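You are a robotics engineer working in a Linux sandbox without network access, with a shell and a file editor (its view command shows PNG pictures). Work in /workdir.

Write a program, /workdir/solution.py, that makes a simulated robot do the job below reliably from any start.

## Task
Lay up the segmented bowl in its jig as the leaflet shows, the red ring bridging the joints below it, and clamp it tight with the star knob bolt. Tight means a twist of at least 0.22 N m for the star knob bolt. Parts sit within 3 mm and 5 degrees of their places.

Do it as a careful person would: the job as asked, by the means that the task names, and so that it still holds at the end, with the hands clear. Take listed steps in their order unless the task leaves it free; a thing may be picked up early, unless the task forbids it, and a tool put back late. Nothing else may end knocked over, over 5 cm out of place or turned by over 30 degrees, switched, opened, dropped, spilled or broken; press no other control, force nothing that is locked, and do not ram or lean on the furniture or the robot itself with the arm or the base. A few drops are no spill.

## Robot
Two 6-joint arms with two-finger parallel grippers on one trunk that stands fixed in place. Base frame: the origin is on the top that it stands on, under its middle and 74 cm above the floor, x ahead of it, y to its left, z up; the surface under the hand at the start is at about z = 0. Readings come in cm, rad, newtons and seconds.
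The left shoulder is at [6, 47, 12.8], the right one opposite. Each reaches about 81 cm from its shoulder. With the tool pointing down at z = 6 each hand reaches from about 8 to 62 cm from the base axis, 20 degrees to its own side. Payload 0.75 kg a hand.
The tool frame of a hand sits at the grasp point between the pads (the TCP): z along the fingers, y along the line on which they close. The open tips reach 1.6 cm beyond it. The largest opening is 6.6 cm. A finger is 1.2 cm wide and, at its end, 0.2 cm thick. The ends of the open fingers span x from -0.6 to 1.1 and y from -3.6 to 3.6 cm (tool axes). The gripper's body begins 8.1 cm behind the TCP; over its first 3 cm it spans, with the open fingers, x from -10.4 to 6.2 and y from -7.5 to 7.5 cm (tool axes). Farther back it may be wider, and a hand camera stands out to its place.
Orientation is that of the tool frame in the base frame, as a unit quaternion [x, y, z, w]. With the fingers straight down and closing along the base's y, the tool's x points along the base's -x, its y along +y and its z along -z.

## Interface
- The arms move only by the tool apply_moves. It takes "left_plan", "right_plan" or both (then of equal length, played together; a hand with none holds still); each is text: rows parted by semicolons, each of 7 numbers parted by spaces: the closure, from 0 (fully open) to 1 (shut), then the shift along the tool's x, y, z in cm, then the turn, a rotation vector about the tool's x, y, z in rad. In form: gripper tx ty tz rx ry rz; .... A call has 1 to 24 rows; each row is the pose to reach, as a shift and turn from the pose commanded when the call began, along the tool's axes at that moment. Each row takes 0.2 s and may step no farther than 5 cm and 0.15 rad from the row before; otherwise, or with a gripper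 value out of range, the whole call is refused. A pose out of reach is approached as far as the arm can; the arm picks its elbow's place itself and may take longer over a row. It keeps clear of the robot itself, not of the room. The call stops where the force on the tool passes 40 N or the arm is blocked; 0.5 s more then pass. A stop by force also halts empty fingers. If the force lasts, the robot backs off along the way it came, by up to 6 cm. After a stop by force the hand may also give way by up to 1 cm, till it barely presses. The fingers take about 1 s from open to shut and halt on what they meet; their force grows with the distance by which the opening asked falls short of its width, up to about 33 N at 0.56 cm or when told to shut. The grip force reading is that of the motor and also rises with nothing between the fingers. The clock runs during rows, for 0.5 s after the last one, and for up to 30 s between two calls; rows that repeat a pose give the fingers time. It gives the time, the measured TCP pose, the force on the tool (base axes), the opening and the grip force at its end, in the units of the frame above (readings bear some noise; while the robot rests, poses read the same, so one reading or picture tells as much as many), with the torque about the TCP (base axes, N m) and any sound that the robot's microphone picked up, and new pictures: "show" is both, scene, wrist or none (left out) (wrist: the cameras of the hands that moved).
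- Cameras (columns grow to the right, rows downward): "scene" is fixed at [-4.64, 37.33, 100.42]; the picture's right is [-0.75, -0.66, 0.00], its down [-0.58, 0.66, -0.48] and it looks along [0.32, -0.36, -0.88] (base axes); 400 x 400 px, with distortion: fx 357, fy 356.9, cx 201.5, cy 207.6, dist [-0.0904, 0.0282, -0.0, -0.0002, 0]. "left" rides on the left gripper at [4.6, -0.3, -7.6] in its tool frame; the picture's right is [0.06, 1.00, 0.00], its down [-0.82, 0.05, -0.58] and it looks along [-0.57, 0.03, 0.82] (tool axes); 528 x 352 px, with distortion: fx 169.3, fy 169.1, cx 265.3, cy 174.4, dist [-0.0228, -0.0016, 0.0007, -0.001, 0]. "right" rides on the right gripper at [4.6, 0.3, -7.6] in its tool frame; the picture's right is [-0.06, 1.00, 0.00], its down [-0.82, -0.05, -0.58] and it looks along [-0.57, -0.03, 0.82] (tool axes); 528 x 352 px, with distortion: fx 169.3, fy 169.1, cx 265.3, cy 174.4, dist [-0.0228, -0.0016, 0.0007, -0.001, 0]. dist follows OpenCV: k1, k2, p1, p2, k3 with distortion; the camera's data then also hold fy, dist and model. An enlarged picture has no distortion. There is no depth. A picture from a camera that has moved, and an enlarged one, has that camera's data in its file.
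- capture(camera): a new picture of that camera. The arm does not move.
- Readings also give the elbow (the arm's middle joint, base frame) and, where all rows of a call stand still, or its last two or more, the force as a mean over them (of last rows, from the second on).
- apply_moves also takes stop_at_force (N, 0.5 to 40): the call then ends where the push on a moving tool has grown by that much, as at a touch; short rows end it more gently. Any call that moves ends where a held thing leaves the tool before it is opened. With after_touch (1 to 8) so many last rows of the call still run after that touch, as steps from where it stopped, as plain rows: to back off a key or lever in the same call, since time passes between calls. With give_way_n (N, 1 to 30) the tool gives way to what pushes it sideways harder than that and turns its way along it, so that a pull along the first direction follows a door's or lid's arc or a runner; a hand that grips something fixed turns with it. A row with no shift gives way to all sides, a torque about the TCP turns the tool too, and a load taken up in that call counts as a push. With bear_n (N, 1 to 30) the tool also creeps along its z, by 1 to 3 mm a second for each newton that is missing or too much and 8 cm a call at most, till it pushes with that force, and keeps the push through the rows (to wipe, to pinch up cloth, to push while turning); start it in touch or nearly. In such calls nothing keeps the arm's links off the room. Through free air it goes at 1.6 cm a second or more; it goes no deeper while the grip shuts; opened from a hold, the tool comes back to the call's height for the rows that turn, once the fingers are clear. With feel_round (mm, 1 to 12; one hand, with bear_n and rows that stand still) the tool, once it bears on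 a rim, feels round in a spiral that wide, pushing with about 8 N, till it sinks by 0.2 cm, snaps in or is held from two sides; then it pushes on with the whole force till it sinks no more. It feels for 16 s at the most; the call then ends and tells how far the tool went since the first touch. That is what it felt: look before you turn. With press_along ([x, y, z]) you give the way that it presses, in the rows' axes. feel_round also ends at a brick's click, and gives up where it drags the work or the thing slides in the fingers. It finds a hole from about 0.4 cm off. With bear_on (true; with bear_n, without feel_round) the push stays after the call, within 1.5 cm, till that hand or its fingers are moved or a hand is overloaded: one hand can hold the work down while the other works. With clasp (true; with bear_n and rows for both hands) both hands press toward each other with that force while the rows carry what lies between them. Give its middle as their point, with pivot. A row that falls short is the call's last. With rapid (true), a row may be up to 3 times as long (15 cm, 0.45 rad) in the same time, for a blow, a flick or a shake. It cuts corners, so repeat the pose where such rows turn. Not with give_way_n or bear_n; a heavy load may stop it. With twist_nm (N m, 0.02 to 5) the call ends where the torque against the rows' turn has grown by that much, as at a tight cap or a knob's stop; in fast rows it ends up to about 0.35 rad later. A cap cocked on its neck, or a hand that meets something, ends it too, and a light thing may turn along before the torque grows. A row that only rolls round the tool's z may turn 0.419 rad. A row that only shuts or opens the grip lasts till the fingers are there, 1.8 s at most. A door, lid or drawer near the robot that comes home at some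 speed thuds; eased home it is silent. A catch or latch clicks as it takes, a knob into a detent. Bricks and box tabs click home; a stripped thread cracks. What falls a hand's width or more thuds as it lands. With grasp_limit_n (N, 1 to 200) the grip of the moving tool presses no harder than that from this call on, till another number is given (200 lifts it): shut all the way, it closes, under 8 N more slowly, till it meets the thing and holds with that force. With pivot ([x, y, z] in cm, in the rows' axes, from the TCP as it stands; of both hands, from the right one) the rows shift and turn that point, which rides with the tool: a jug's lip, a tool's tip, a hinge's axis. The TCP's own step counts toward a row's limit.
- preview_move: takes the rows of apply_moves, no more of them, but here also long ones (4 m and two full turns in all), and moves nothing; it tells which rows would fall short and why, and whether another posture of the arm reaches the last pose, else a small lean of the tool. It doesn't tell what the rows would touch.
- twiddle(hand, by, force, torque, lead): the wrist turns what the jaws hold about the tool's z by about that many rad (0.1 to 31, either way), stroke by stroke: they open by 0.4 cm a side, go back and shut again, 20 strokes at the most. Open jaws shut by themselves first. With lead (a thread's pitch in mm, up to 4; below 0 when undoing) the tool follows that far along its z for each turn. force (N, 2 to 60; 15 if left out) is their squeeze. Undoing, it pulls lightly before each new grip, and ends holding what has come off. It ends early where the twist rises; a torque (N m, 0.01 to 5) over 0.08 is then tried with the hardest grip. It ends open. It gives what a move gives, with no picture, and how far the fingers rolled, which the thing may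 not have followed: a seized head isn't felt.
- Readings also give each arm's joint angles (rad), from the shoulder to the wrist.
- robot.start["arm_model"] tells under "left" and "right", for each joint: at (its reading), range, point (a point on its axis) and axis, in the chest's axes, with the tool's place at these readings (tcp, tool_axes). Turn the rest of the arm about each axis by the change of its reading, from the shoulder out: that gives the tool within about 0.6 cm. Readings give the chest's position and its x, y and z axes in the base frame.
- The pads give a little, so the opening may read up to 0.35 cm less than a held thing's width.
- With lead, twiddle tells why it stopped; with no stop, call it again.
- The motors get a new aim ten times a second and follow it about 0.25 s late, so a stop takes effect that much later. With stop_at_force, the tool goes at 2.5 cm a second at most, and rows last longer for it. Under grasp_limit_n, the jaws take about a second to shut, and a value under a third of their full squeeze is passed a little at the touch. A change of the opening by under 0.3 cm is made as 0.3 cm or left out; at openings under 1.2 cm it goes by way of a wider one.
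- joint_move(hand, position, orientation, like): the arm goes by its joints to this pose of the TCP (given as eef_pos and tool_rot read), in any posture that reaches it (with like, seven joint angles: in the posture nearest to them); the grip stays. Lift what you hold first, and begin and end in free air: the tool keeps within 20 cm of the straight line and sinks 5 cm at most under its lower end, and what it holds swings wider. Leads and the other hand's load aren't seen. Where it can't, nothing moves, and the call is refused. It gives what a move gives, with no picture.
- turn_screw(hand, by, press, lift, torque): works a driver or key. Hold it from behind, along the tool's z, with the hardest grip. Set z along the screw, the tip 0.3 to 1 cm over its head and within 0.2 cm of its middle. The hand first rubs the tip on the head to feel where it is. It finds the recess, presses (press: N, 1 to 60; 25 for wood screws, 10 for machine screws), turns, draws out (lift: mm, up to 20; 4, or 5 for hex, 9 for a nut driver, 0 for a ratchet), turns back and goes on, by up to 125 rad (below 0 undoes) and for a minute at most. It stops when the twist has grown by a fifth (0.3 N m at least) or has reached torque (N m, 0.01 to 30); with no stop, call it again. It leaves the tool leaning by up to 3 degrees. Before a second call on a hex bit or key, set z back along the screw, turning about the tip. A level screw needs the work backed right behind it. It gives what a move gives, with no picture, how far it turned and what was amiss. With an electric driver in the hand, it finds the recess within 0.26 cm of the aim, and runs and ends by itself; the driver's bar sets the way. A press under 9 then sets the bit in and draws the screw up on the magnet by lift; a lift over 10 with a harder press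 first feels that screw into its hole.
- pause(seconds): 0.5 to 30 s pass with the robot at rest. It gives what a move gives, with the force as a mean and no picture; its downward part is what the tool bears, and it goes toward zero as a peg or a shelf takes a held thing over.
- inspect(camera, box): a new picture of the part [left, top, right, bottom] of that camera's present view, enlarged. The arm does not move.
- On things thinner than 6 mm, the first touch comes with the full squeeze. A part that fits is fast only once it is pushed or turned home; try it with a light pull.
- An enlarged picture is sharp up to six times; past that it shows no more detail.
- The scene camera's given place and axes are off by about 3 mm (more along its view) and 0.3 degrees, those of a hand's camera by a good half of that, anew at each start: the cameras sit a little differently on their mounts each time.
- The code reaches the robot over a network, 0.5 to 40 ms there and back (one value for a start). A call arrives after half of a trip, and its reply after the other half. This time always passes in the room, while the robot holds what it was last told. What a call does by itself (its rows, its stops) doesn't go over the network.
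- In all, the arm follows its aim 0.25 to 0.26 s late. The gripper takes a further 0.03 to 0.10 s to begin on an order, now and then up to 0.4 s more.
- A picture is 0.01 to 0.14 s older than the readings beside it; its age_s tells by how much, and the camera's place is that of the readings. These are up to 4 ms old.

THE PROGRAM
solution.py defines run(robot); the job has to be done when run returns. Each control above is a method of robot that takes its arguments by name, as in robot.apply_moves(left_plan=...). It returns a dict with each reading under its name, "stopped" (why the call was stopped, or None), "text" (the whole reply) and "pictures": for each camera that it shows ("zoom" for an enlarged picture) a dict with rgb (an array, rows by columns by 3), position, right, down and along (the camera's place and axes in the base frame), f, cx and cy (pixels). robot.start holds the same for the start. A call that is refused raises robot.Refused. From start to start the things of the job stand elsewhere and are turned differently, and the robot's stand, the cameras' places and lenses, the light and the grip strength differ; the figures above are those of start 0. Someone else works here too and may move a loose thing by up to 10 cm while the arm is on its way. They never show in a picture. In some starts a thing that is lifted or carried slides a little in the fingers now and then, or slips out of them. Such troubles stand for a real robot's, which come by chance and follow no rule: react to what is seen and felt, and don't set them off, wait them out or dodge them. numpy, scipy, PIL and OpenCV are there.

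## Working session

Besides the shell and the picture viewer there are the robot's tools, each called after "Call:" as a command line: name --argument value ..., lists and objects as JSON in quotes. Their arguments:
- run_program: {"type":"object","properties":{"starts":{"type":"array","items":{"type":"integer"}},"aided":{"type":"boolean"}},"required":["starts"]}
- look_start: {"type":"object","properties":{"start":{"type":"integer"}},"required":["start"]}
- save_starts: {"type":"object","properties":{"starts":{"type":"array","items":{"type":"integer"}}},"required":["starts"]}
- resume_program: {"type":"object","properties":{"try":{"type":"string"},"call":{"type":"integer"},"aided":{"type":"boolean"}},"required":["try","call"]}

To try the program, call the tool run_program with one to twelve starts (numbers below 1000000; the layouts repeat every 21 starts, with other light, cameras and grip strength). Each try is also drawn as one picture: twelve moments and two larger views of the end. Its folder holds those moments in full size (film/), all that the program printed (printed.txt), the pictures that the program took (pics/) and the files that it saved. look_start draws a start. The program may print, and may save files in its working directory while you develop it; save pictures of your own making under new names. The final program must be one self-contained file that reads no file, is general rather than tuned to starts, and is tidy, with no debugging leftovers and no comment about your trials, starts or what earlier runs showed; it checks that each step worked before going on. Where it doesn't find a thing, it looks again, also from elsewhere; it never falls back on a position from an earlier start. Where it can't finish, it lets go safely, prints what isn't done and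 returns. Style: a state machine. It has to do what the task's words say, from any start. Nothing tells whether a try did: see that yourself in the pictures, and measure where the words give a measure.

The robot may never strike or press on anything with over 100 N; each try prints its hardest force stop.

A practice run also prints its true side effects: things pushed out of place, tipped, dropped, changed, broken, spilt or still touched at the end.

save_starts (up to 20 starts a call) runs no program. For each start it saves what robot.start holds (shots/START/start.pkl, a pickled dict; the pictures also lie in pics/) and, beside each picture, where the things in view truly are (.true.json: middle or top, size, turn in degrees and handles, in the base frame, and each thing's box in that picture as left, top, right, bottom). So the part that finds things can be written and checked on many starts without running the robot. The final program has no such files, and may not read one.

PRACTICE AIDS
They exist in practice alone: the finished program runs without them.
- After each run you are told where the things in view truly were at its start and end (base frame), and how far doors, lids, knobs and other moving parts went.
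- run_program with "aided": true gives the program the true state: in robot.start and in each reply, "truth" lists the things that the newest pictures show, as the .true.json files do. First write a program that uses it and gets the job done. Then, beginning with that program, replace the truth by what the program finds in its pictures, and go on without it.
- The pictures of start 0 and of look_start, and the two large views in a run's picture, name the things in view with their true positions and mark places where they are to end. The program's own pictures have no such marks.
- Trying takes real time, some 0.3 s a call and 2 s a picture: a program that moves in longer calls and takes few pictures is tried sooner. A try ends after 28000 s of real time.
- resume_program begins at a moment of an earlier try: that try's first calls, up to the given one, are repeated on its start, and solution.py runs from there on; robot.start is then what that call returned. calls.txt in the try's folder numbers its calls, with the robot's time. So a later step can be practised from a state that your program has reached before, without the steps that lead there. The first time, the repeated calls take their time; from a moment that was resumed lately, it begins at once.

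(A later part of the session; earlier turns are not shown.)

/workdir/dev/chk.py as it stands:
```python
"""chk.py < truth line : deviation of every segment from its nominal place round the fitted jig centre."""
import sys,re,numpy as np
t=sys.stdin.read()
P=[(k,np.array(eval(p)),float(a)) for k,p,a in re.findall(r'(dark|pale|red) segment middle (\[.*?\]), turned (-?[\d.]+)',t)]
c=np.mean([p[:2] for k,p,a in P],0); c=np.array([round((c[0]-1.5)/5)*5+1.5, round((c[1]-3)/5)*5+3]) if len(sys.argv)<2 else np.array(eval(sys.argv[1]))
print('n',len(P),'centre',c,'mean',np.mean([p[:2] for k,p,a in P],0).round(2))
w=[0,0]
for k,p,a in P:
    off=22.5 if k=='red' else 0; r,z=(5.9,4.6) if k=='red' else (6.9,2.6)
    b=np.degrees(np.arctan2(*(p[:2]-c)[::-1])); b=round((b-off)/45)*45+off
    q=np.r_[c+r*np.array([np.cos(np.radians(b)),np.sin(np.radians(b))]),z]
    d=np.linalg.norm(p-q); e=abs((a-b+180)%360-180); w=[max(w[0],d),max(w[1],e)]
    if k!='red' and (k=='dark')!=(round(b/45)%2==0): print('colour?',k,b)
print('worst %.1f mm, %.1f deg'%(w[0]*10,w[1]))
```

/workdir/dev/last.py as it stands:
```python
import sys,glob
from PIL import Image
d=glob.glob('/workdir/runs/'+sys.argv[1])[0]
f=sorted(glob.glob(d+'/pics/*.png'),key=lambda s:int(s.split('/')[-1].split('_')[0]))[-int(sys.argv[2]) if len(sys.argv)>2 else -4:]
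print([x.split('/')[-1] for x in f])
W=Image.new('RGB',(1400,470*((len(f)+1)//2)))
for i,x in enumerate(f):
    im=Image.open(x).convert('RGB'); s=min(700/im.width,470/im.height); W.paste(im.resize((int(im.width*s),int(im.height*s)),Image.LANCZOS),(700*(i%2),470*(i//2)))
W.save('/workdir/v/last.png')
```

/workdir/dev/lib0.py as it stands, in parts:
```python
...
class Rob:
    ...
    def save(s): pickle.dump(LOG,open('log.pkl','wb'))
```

View /workdir/v/last.png

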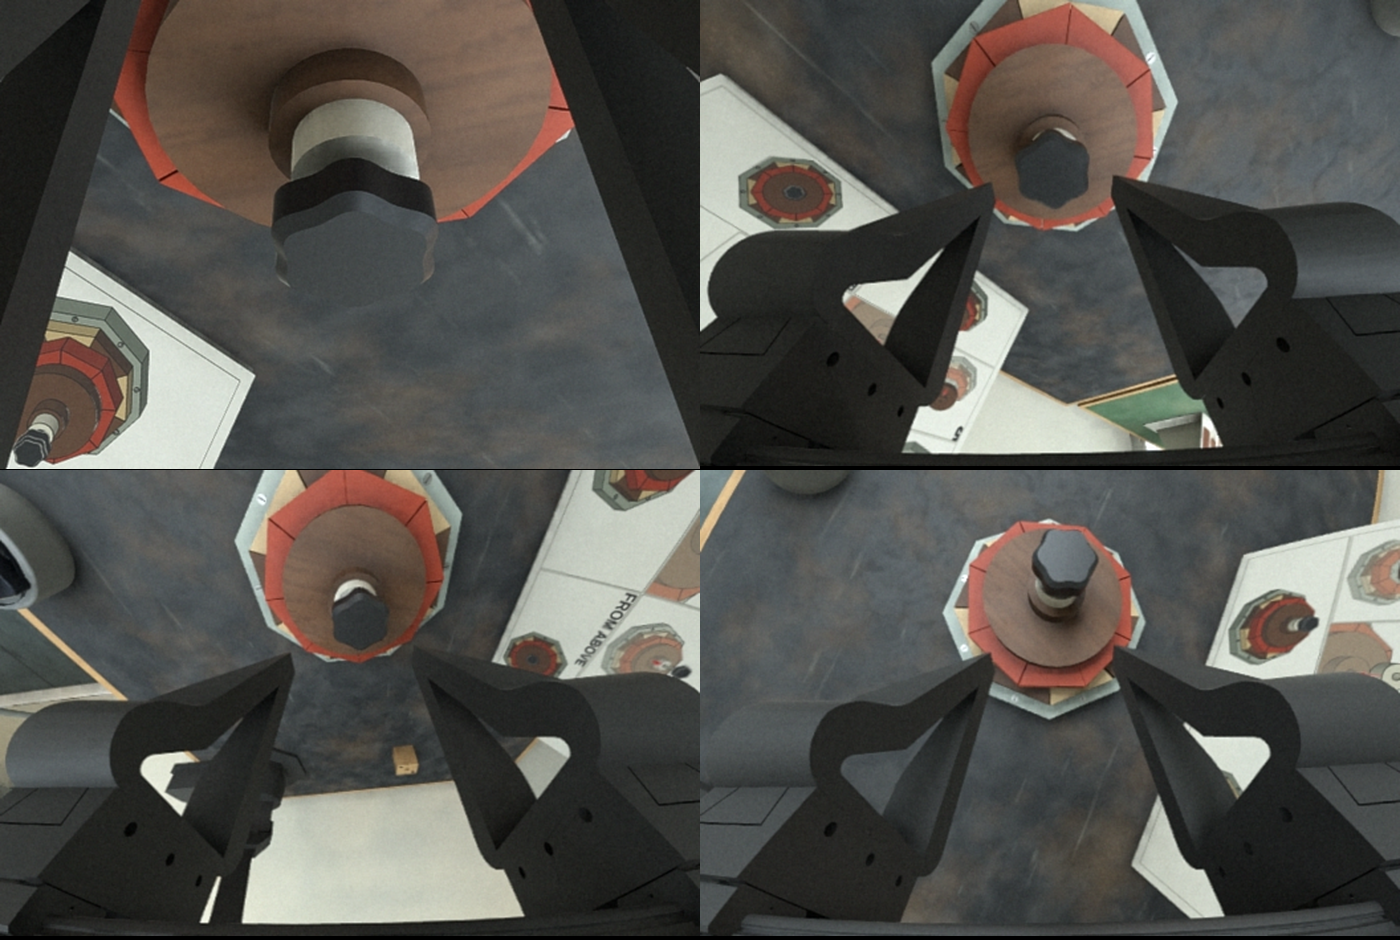

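Call:
run_program --starts '[43]'

```text
start 43: the program ran to its end; ended at 824 s after 470 calls; force stops 1, the hardest at 40 N; side effects: none; picture: runs/048_start43/film.png
truly, at the start (base frame, cm): dark segment middle [49.9, 29.9, 1.0], turned 78.0 degrees; pale segment middle [16.5, -16.1, 1.0], turned 51.0 degrees; dark segment middle [46.1, -3.9, 1.0], turned -144.0 degrees; pale segment middle [36.3, 19.8, 1.0], turned 5.0 degrees; dark segment middle [37.1, -35.5, 1.0], turned 126.0 degrees; pale segment middle [12.0, 26.9, 1.0], turned 120.0 degrees; dark segment middle [52.8, -49.4, 1.0], turned -153.0 degrees; pale segment middle [40.1, -25.3, 1.0], turned 180.0 degrees; red segment middle [7.6, -31.2, 1.0], turned -117.0 degrees; red segment middle [42.5, 7.0, 1.0], turned 37.0 degrees; red segment middle [13.3, -0.9, 1.0], turned 131.0 degrees; red segment middle [26.9, -27.8, 1.0], turned 173.0 degrees; red segment middle [59.3, 20.5, 1.0], turned 39.0 degrees; red segment middle [54.7, -40.6, 1.0], turned -177.0 degrees; red segment middle [45.7, -16.8, 1.0], turned 114.0 degrees; red segment middle [46.1, 19.3, 1.0], turned 10.0 degrees
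truly, at the end (base frame, cm): dark segment middle [31.5, 0.0, 2.6], turned 90.0 degrees; pale segment middle [26.6, -12.0, 2.6], turned -135.0 degrees; dark segment middle [24.6, -7.1, 2.6], turned -180.0 degrees; pale segment middle [36.4, -2.0, 2.6], turned 45.0 degrees; dark segment middle [31.6, -14.0, 2.6], turned -90.0 degrees; pale segment middle [26.5, -2.1, 2.6], turned 135.0 degrees; dark segment middle [38.4, -7.1, 2.6], turned 0.0 degrees; pale segment middle [36.4, -11.9, 2.6], turned -45.0 degrees; red segment middle [26.1, -9.2, 4.6], turned -157.0 degrees; red segment middle [29.2, -1.6, 4.6], turned 113.0 degrees; red segment middle [26.1, -4.8, 4.6], turned 158.0 degrees; red segment middle [29.2, -12.5, 4.6], turned -112.0 degrees; red segment middle [33.7, -1.6, 4.6], turned 68.0 degrees; red segment middle [33.8, -12.5, 4.6], turned -67.0 degrees; red segment middle [37.0, -9.3, 4.6], turned -22.0 degrees; red segment middle [37.0, -4.6, 4.6], turned 23.0 degrees
grip: the left arm stopped (stopped in row 5 (left hand): the held thing left the tool; the commanded pose is now the measured one)
insert_bolt: the right arm stopped (stopped in row 3 (right hand): the force on the tool passed its limit at 40 N (the readings are from after the stop); the commanded pose is now the measured one)
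The bolt is tight.
```

```bash
cd /workdir; echo "dark segment middle [31.5, 0.0, 2.6], turned 90.0 degrees; pale segment middle [26.6, -12.0, 2.6], turned -135.0 degrees; dark segment middle [24.6, -7.1, 2.6], turned -180.0 degrees; pale segment middle [36.4, -2.0, 2.6], turned 45.0 degrees; dark segment middle [31.6, -14.0, 2.6], turned -90.0 degrees; pale segment middle [26.5, -2.1, 2.6], turned 135.0 degrees; dark segment middle [38.4, -7.1, 2.6], turned 0.0 degrees; pale segment middle [36.4, -11.9, 2.6], turned -45.0 degrees; red segment middle [26.1, -9.2, 4.6], turned -157.0 degrees; red segment middle [29.2, -1.6, 4.6], turned 113.0 degrees; red segment middle [26.1, -4.8, 4.6], turned 158.0 degrees; red segment middle [29.2, -12.5, 4.6], turned -112.0 degrees; red segment middle [33.7, -1.6, 4.6], turned 68.0 degrees; red segment middle [33.8, -12.5, 4.6], turned -67.0 degrees; red segment middle [37.0, -9.3, 4.6], turned -22.0 degrees; red segment middle [37.0, -4.6, 4.6], turned 23.0 degrees" | python dev/chk.py; python dev/last.py '048*' 10; grep -n -i "stop\|force" runs/048_start43/calls.txt | head
```

```text
n 16 centre [31.5 -7. ] mean [31.51 -7.02]
worst 1.5 mm, 0.5 deg
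['451_right.png', '453_zoom.png', '465_right.png', '466_zoom.png', '468_right.png', '508_right.png', '509_zoom.png', '511_right.png', '518_right.png', '521_right.png']
```

View /workdir/v/last.png

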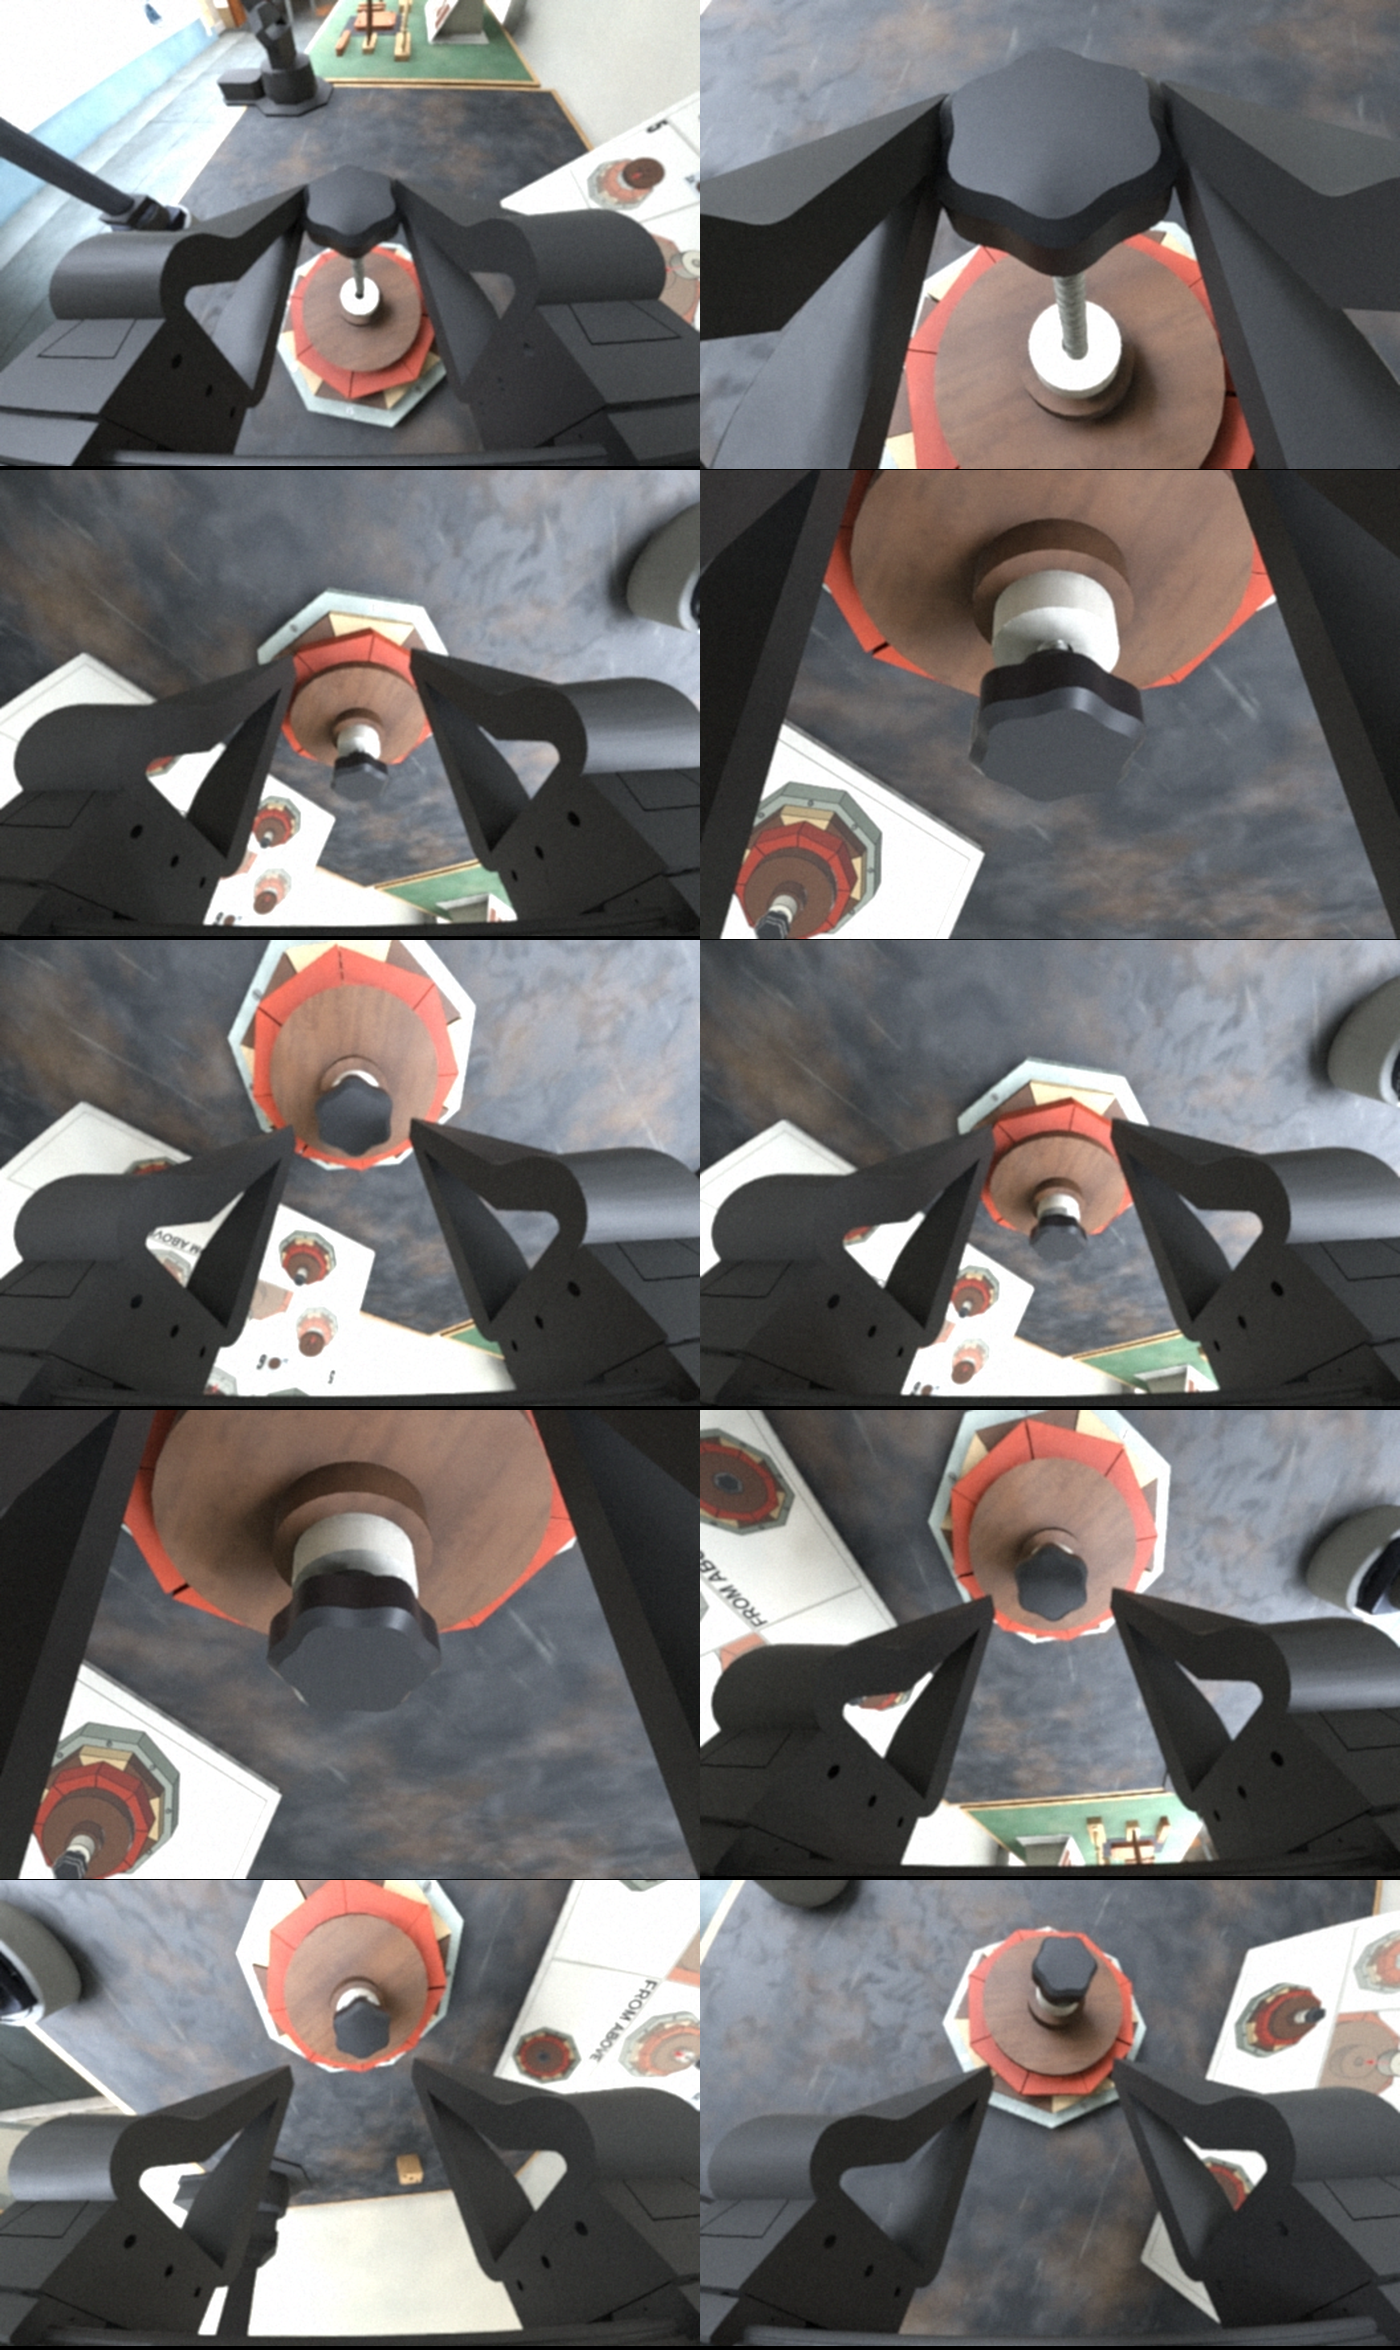

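```bash
cd /workdir; sed -n '372,415p' runs/048_start43/calls.txt | tr '\n' ';'; echo; ls runs/048_start43/pics/*.png | sed 's/.*\///' | sort -n | tail -18 | tr '\n' ' '; python - <<'E'
import glob
from PIL import Image
f=sorted(glob.glob('/workdir/runs/048*/pics/*.png'),key=lambda s:int(s.split('/')[-1].split('_')[0]))[-14:-8]
W=Image.new('RGB',(1400,470*3))
for i,x in enumerate(f):
    im=Image.open(x).convert('RGB'); s=min(700/im.width,470/im.height); W.paste(im.resize((int(im.width*s),int(im.height*s)),Image.LANCZOS),(700*(i%2),470*(i//2)))
W.save('/workdir/v/a.png'); print([x.split('/')[-1] for x in f])
E
```

```text
372 630.7 s apply_moves;373 635.3 s apply_moves;374 635.3 s capture;375 637.1 s apply_moves;376 638.4 s apply_moves;377 639.8 s apply_moves;378 641.1 s apply_moves;379 642.0 s apply_moves;380 643.8 s apply_moves;381 643.8 s capture;382 648.6 s apply_moves;383 648.6 s capture;384 651.9 s apply_moves;385 653.3 s apply_moves;386 654.7 s apply_moves;387 656.5 s apply_moves;388 661.9 s apply_moves;389 663.4 s apply_moves;390 663.5 s capture;391 665.3 s apply_moves;392 665.4 s inspect;393 667.5 s apply_moves;394 668.9 s apply_moves;395 670.2 s apply_moves;396 671.5 s apply_moves;397 673.1 s apply_moves;398 674.5 s apply_moves;399 675.6 s apply_moves;400 677.5 s apply_moves;401 678.3 s joint_move;402 680.3 s apply_moves;403 680.3 s capture;404 682.2 s apply_moves;405 682.2 s inspect;406 684.0 s apply_moves;407 685.4 s apply_moves;408 686.7 s apply_moves;409 688.0 s apply_moves;410 689.6 s apply_moves;411 691.0 s apply_moves;412 692.3 s apply_moves;413 693.3 s apply_moves;414 695.0 s apply_moves;415 700.2 s apply_moves;
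402_left.png 409_left.png 412_right.png 421_right.png 428_right.png 430_right.png 438_right.png 440_zoom.png 451_right.png 453_zoom.png 465_right.png 466_zoom.png 468_right.png 508_right.png 509_zoom.png 511_right.png 518_right.png 521_right.png ['428_right.png', '430_right.png', '438_right.png', '440_zoom.png', '451_right.png', '453_zoom.png']
```

View /workdir/v/a.png

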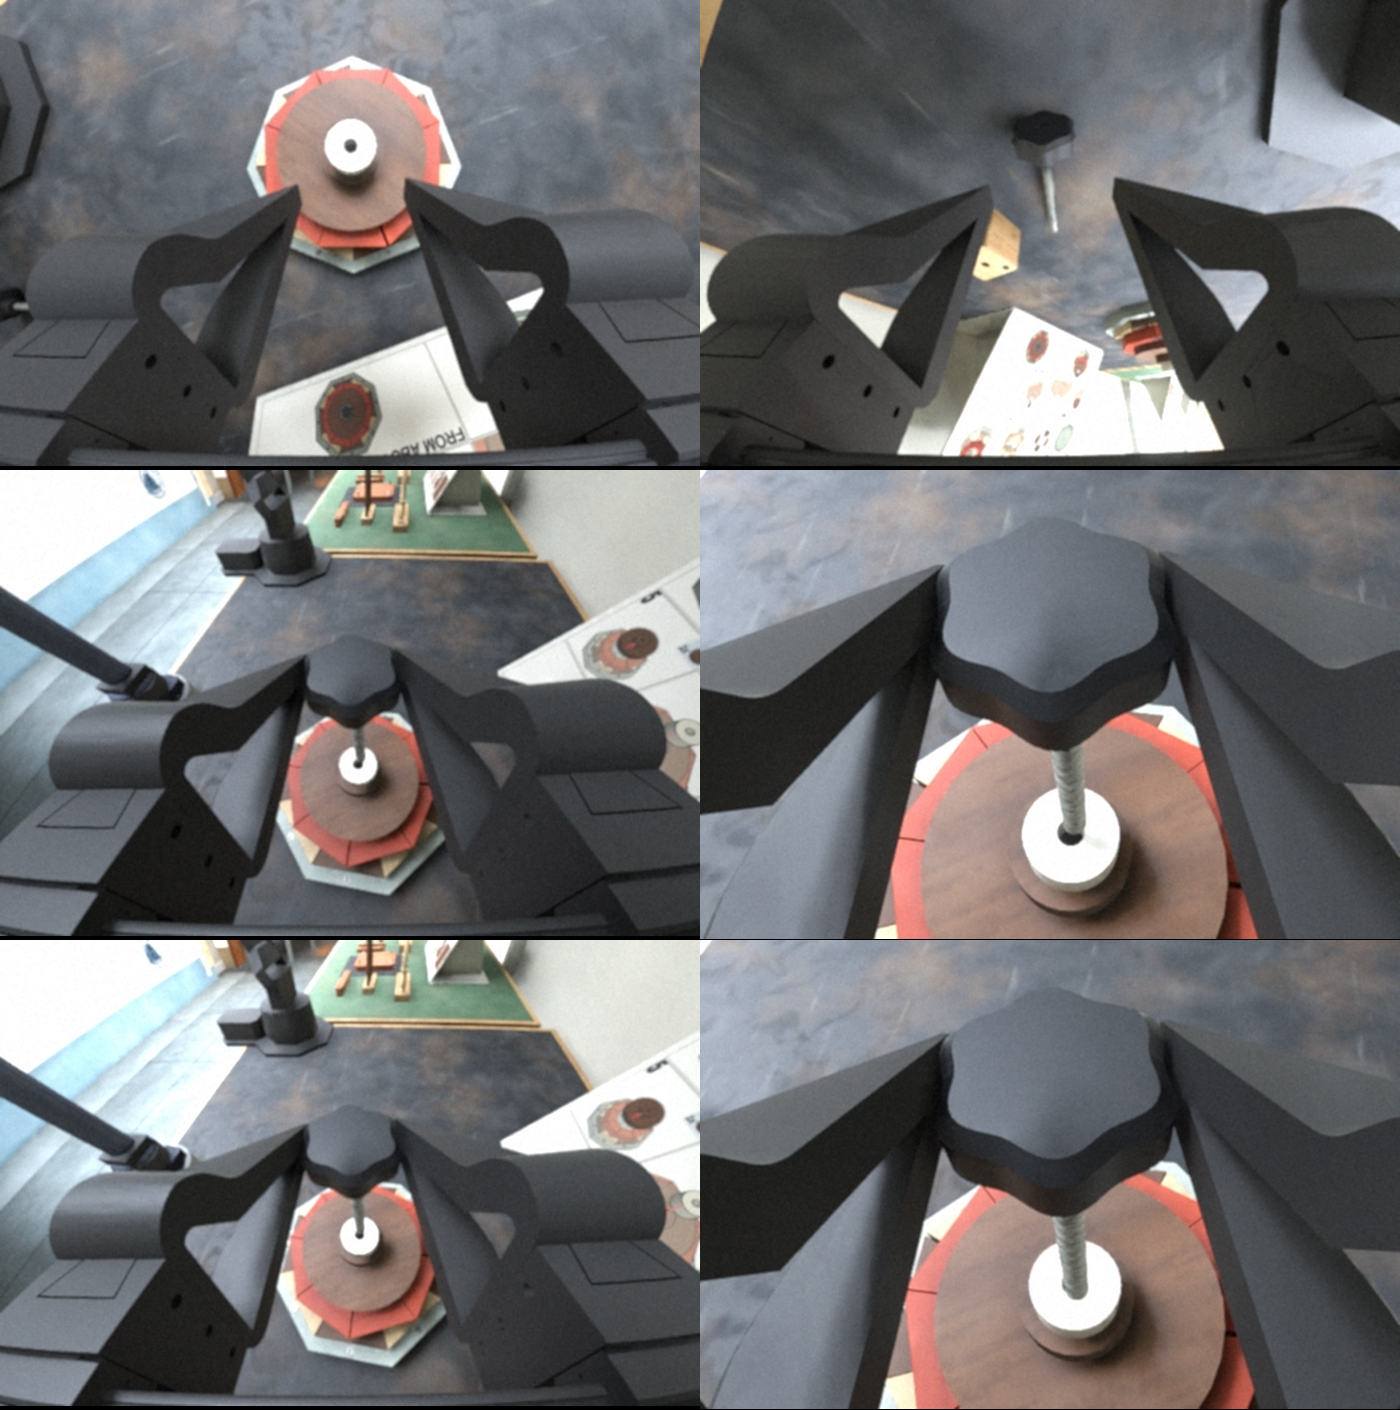

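Call:
run_program --starts '[44]'

```text
start 44: the program ran to its end; ended at 759 s after 445 calls; force stops 0; side effects: none; picture: runs/049_start44/film.png
truly, at the start (base frame, cm): dark segment middle [5.9, 22.8, 1.0], turned -3.0 degrees; pale segment middle [22.5, -48.4, 1.0], turned 171.0 degrees; dark segment middle [12.2, -2.7, 1.0], turned -74.0 degrees; pale segment middle [33.9, 34.1, 1.0], turned -145.0 degrees; dark segment middle [6.7, -26.7, 1.0], turned 103.0 degrees; pale segment middle [14.8, -13.7, 1.0], turned 161.0 degrees; dark segment middle [52.3, -40.5, 1.0], turned -6.0 degrees; pale segment middle [18.7, -24.5, 1.0], turned -130.0 degrees; red segment middle [32.8, -26.5, 1.0], turned -127.0 degrees; red segment middle [44.3, 2.3, 1.0], turned -50.0 degrees; red segment middle [28.9, 8.7, 1.0], turned -33.0 degrees; red segment middle [39.1, -37.0, 1.0], turned -163.0 degrees; red segment middle [28.6, 21.2, 1.0], turned 47.0 degrees; red segment middle [28.0, -37.5, 1.0], turned 74.0 degrees; red segment middle [44.3, -14.8, 1.0], turned 119.0 degrees; red segment middle [46.9, -7.4, 1.0], turned 95.0 degrees
truly, at the end (base frame, cm): dark segment middle [31.4, 0.0, 2.6], turned 90.0 degrees; pale segment middle [36.4, -11.9, 2.6], turned -45.0 degrees; dark segment middle [31.5, -13.9, 2.6], turned -90.0 degrees; pale segment middle [26.6, -2.1, 2.6], turned 135.0 degrees; dark segment middle [24.6, -7.0, 2.6], turned -180.0 degrees; pale segment middle [36.4, -2.0, 2.6], turned 45.0 degrees; dark segment middle [38.5, -7.0, 2.6], turned 0.0 degrees; pale segment middle [26.6, -11.9, 2.6], turned -135.0 degrees; red segment middle [29.2, -12.4, 4.6], turned -112.0 degrees; red segment middle [37.0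, -4.7, 4.6], turned 22.0 degrees; red segment middle [33.8, -1.5, 4.6], turned 68.0 degrees; red segment middle [33.7, -12.4, 4.6], turned -68.0 degrees; red segment middle [29.1, -1.5, 4.6], turned 112.0 degrees; red segment middle [26.0, -9.3, 4.6], turned -157.0 degrees; red segment middle [26.0, -4.7, 4.6], turned 157.0 degrees; red segment middle [37.0, -9.2, 4.6], turned -22.0 degrees
aim_bolt: the bolt cannot be made out in the fingers
The bolt is tight.
```

```bash
cd /workdir; echo "dark segment middle [31.4, 0.0, 2.6], turned 90.0 degrees; pale segment middle [36.4, -11.9, 2.6], turned -45.0 degrees; dark segment middle [31.5, -13.9, 2.6], turned -90.0 degrees; pale segment middle [26.6, -2.1, 2.6], turned 135.0 degrees; dark segment middle [24.6, -7.0, 2.6], turned -180.0 degrees; pale segment middle [36.4, -2.0, 2.6], turned 45.0 degrees; dark segment middle [38.5, -7.0, 2.6], turned 0.0 degrees; pale segment middle [26.6, -11.9, 2.6], turned -135.0 degrees; red segment middle [29.2, -12.4, 4.6], turned -112.0 degrees; red segment middle [37.0, -4.7, 4.6], turned 22.0 degrees; red segment middle [33.8, -1.5, 4.6], turned 68.0 degrees; red segment middle [33.7, -12.4, 4.6], turned -68.0 degrees; red segment middle [29.1, -1.5, 4.6], turned 112.0 degrees; red segment middle [26.0, -9.3, 4.6], turned -157.0 degrees; red segment middle [26.0, -4.7, 4.6], turned 157.0 degrees; red segment middle [37.0, -9.2, 4.6], turned -22.0 degrees" | python dev/chk.py; python dev/last.py '049*' 4
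```

```text
n 16 centre [31.5 -7. ] mean [31.49 -6.97]
worst 1.5 mm, 0.5 deg
['478_zoom.png', '480_right.png', '492_right.png', '494_right.png']
```

View /workdir/v/last.png

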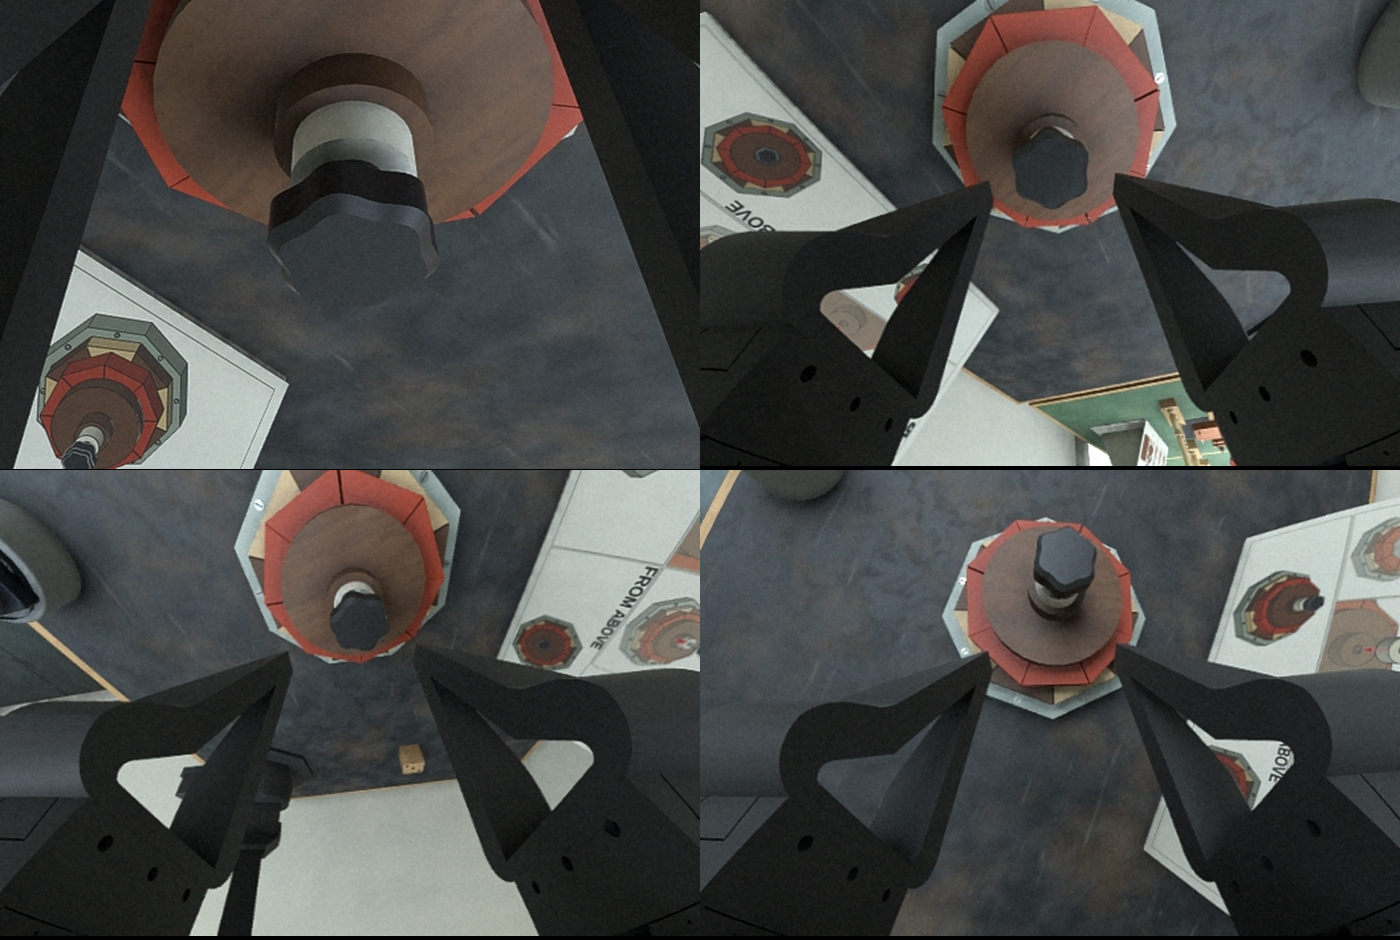

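Call:
run_program --starts '[46]'

```text
start 46: the program ran to its end; ended at 910 s after 514 calls; force stops 0; side effects: none; picture: runs/050_start46/film.png
truly, at the start (base frame, cm): dark segment middle [27.8, 31.7, 1.0], turned 57.0 degrees; pale segment middle [7.1, -31.6, 1.0], turned 61.0 degrees; dark segment middle [37.0, -20.8, 1.0], turned -147.0 degrees; pale segment middle [32.0, 18.1, 1.0], turned 22.0 degrees; dark segment middle [39.6, -41.0, 1.0], turned 167.0 degrees; pale segment middle [21.2, 24.4, 1.0], turned -100.0 degrees; dark segment middle [32.4, -32.3, 1.0], turned -28.0 degrees; pale segment middle [39.4, -6.4, 1.0], turned -85.0 degrees; red segment middle [24.8, -16.6, 1.0], turned -173.0 degrees; red segment middle [24.4, 17.0, 1.0], turned 154.0 degrees; red segment middle [10.5, 7.5, 1.0], turned 6.0 degrees; red segment middle [7.2, -22.9, 1.0], turned 174.0 degrees; red segment middle [41.8, 27.7, 1.0], turned 75.0 degrees; red segment middle [48.6, -29.8, 1.0], turned 72.0 degrees; red segment middle [9.6, -3.0, 1.0], turned 132.0 degrees; red segment middle [40.1, 12.3, 1.0], turned 1.0 degrees
truly, at the end (base frame, cm): dark segment middle [26.5, 4.9, 2.6], turned 90.0 degrees; pale segment middle [21.6, -6.9, 2.6], turned -135.0 degrees; dark segment middle [33.5, -2.1, 2.6], turned 0.0 degrees; pale segment middle [21.6, 2.9, 2.6], turned 135.0 degrees; dark segment middle [19.5, -1.9, 2.6], turned 180.0 degrees; pale segment middle [31.4, 2.9, 2.6], turned 45.0 degrees; dark segment middle [26.5, -8.9, 2.6], turned -90.0 degrees; pale segment middle [31.4, -6.9, 2.6], turned -45.0 degrees; red segment middle [28.9, -7.5, 4.6], turned -68.0 degrees; red segment middle [32.1, -4.3, 4.6],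 turned -23.0 degrees; red segment middle [21.0, 0.3, 4.6], turned 158.0 degrees; red segment middle [21.0, -4.3, 4.6], turned -157.0 degrees; red segment middle [28.7, 3.5, 4.6], turned 68.0 degrees; red segment middle [24.2, -7.5, 4.6], turned -112.0 degrees; red segment middle [24.2, 3.5, 4.6], turned 113.0 degrees; red segment middle [32.0, 0.3, 4.6], turned 23.0 degrees
The bolt is tight.
```

```bash
cd /workdir; echo "dark segment middle [26.5, 4.9, 2.6], turned 90.0 degrees; pale segment middle [21.6, -6.9, 2.6], turned -135.0 degrees; dark segment middle [33.5, -2.1, 2.6], turned 0.0 degrees; pale segment middle [21.6, 2.9, 2.6], turned 135.0 degrees; dark segment middle [19.5, -1.9, 2.6], turned 180.0 degrees; pale segment middle [31.4, 2.9, 2.6], turned 45.0 degrees; dark segment middle [26.5, -8.9, 2.6], turned -90.0 degrees; pale segment middle [31.4, -6.9, 2.6], turned -45.0 degrees; red segment middle [28.9, -7.5, 4.6], turned -68.0 degrees; red segment middle [32.1, -4.3, 4.6], turned -23.0 degrees; red segment middle [21.0, 0.3, 4.6], turned 158.0 degrees; red segment middle [21.0, -4.3, 4.6], turned -157.0 degrees; red segment middle [28.7, 3.5, 4.6], turned 68.0 degrees; red segment middle [24.2, -7.5, 4.6], turned -112.0 degrees; red segment middle [24.2, 3.5, 4.6], turned 113.0 degrees; red segment middle [32.0, 0.3, 4.6], turned 23.0 degrees" | python dev/chk.py; python dev/last.py '050*' 4
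md5sum solution.py runs/04[1-9]*/solution.py runs/050*/solution.py
echo ---; grep -n -i -E "open\(|pickle|truth|\.save|imwrite|np\.load|sleep|TODO|debug|start [0-9]|trial|earlier run" solution.py; echo ---; grep -n "print(" solution.py; grep -n -E "^(import|from) " solution.py; python -m pyflakes solution.py 2>&1 | head; sed -n 1,25p solution.py; echo ---; grep -n "#" solution.py | cut -c1-170
```

```text
n 16 centre [26.5 -2. ] mean [26.51 -2.  ]
worst 1.5 mm, 0.5 deg
['553_zoom.png', '555_right.png', '563_right.png', '566_right.png']
c293f74e6bc5d9a570a110a82d2da0b6  solution.py
c293f74e6bc5d9a570a110a82d2da0b6  runs/041_start20/solution.py
c293f74e6bc5d9a570a110a82d2da0b6  runs/042_start60/solution.py
c293f74e6bc5d9a570a110a82d2da0b6  runs/043_start57/solution.py
c293f74e6bc5d9a570a110a82d2da0b6  runs/044_start53/solution.py
c293f74e6bc5d9a570a110a82d2da0b6  runs/045_start47/solution.py
c293f74e6bc5d9a570a110a82d2da0b6  runs/046_start56/solution.py
c293f74e6bc5d9a570a110a82d2da0b6  runs/047_start58/solution.py
c293f74e6bc5d9a570a110a82d2da0b6  runs/048_start43/solution.py
c293f74e6bc5d9a570a110a82d2da0b6  runs/049_start44/solution.py
c293f74e6bc5d9a570a110a82d2da0b6  runs/050_start46/solution.py
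---
809:        trials = np.array(list(itertools.product(*grids)))
810:        trials = trials[norm(trials, axis=1) < 3.6] @ ways[:4] @ root.T
814:        merit = sum(row[np.clip(np.int32(trials @ slope + 90.5), 0, 180)] for row, slope in zip(strength, slopes))
815:        return trials[merit.argmax()]
---
1694:                print(f"{state.__name__}: {trouble}")
1704:            print(f"Not done: {count} {kind} part(s) not in place.")
1705:        print("The bolt is tight." if self.tight else "Not done: the bowl is not clamped.")
6:import contextlib
7:import itertools
8:from collections import Counter, namedtuple
10:import cv2
11:import numpy as np
12:from numpy.linalg import inv, norm
13:from scipy.linalg import block_diag
14:from scipy.ndimage import gaussian_filter
15:from scipy.optimize import linear_sum_assignment
16:from scipy.spatial import ConvexHull
17:from scipy.spatial.distance import cdist
18:from scipy.spatial.transform import Rotation
python3.13: No module named pyflakes
"""Lays up the segmented bowl in its jig and clamps it with the star knob bolt.

The job is a state machine (class Job). Lengths are in cm and angles in rad. A pose is a 4 x 4 matrix
in the base frame; a small motion is a shift and a rotation vector, six numbers in base axes.
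"""
import contextlib
import itertools
from collections import Counter, namedtuple

import cv2
import numpy as np
from numpy.linalg import inv, norm
from scipy.linalg import block_diag
from scipy.ndimage import gaussian_filter
from scipy.optimize import linear_sum_assignment
from scipy.spatial import ConvexHull
from scipy.spatial.distance import cdist
from scipy.spatial.transform import Rotation

# ---------------------------------------------------------------------------------------- geometry

X, Y, Z = np.eye(3)
DEG = np.pi / 180
EIGHTH = np.pi / 4

---
20:# ---------------------------------------------------------------------------------------- geometry
112:# --------------------------------------------------------------------------------------------- arms
120:# Spread of what the motors do not tell: joint offsets, joint gains, sag, link lengths, the place of
121:# the arm's foot and the seat of the hand. RIPPLE is what is left over at any one posture.
126:# The robot keeps these balls round the hand (place and radius) off these drums round the arm's own
127:# foot (radius and height).
174:    # Readings
197:    # Kinematics
252:    # Calibration
279:    # Motion
415:# ------------------------------------------------------------------------------------------- shapes
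417:# Heights in the jig, from the table up.
530:# How each kind lies on a level top, and the turn about the upright after which it looks the same.
536:# Doubts about a thing's pose: a fixed one, one flat on the table, one that lies anyhow, one that was
537:# just set down, the upright bolt, and (in the tool's axes) a thing between the pads.
600:# ------------------------------------------------------------------------------------------- vision
903:# -------------------------------------------------------------------------------------------- world
1167:# Parts that have fallen or were knocked can lie anyhow. Several views vote on which bits of the room
1168:# hold the part's colour, and the poses that gather the most votes are fitted to the edges.
1240:# ------------------------------------------------------------------------------------------ planner
1414:    # At a lean of 30 degrees, the camera looks straight down on the spacer and places it best.
1623:# ---------------------------------------------------------------------------------------------- job
1628:# A part's way into its place, each step as (outward, up): where it is looked at, where it comes down
1629:# to, where it is steadied, and where it is pressed.
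1707:    # Helpers
1759:    # States
```

View /workdir/v/last.png

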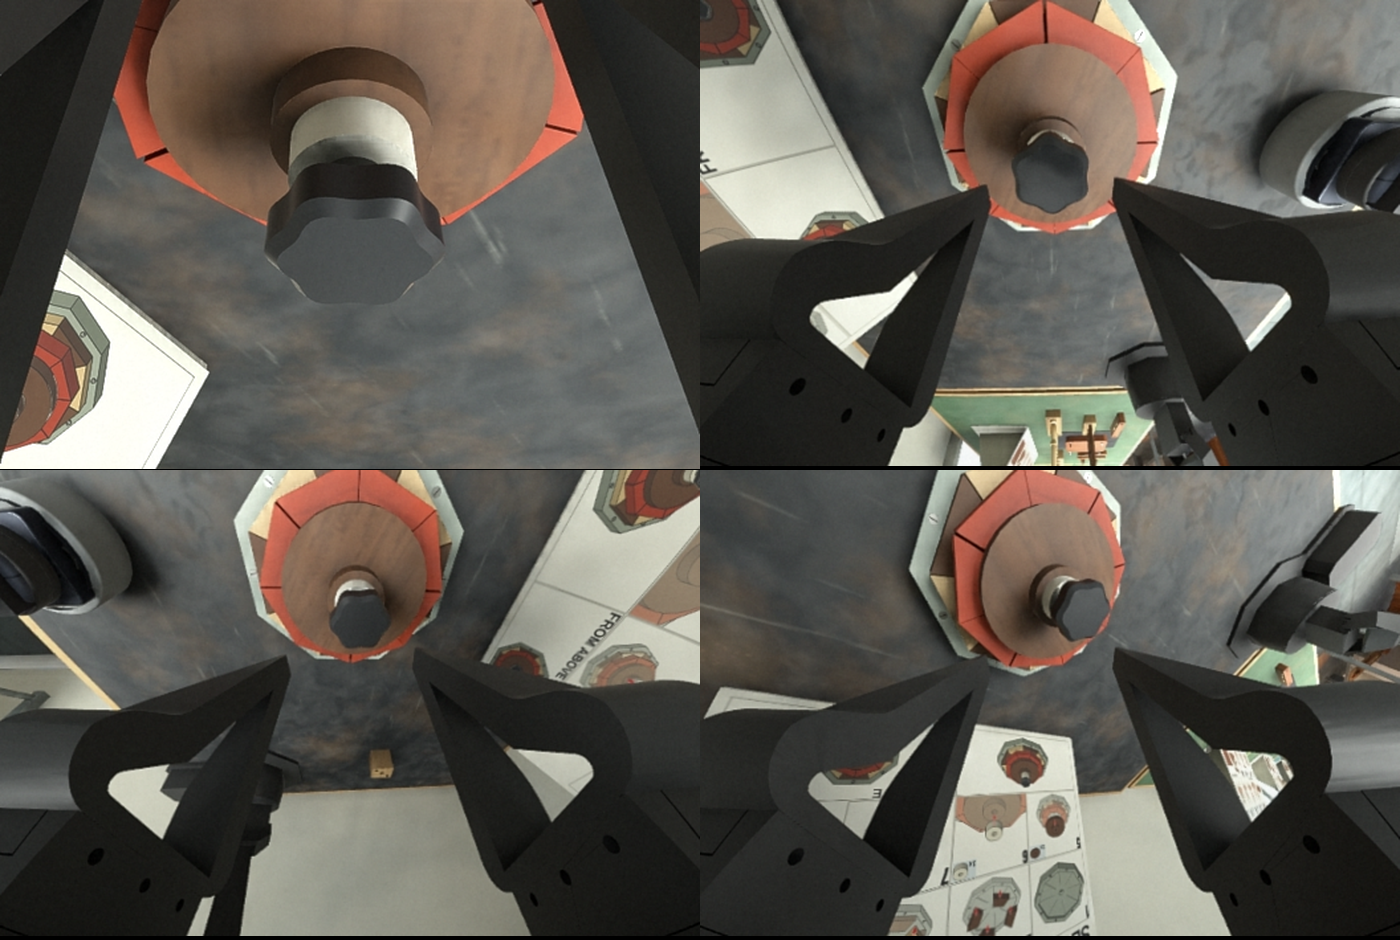

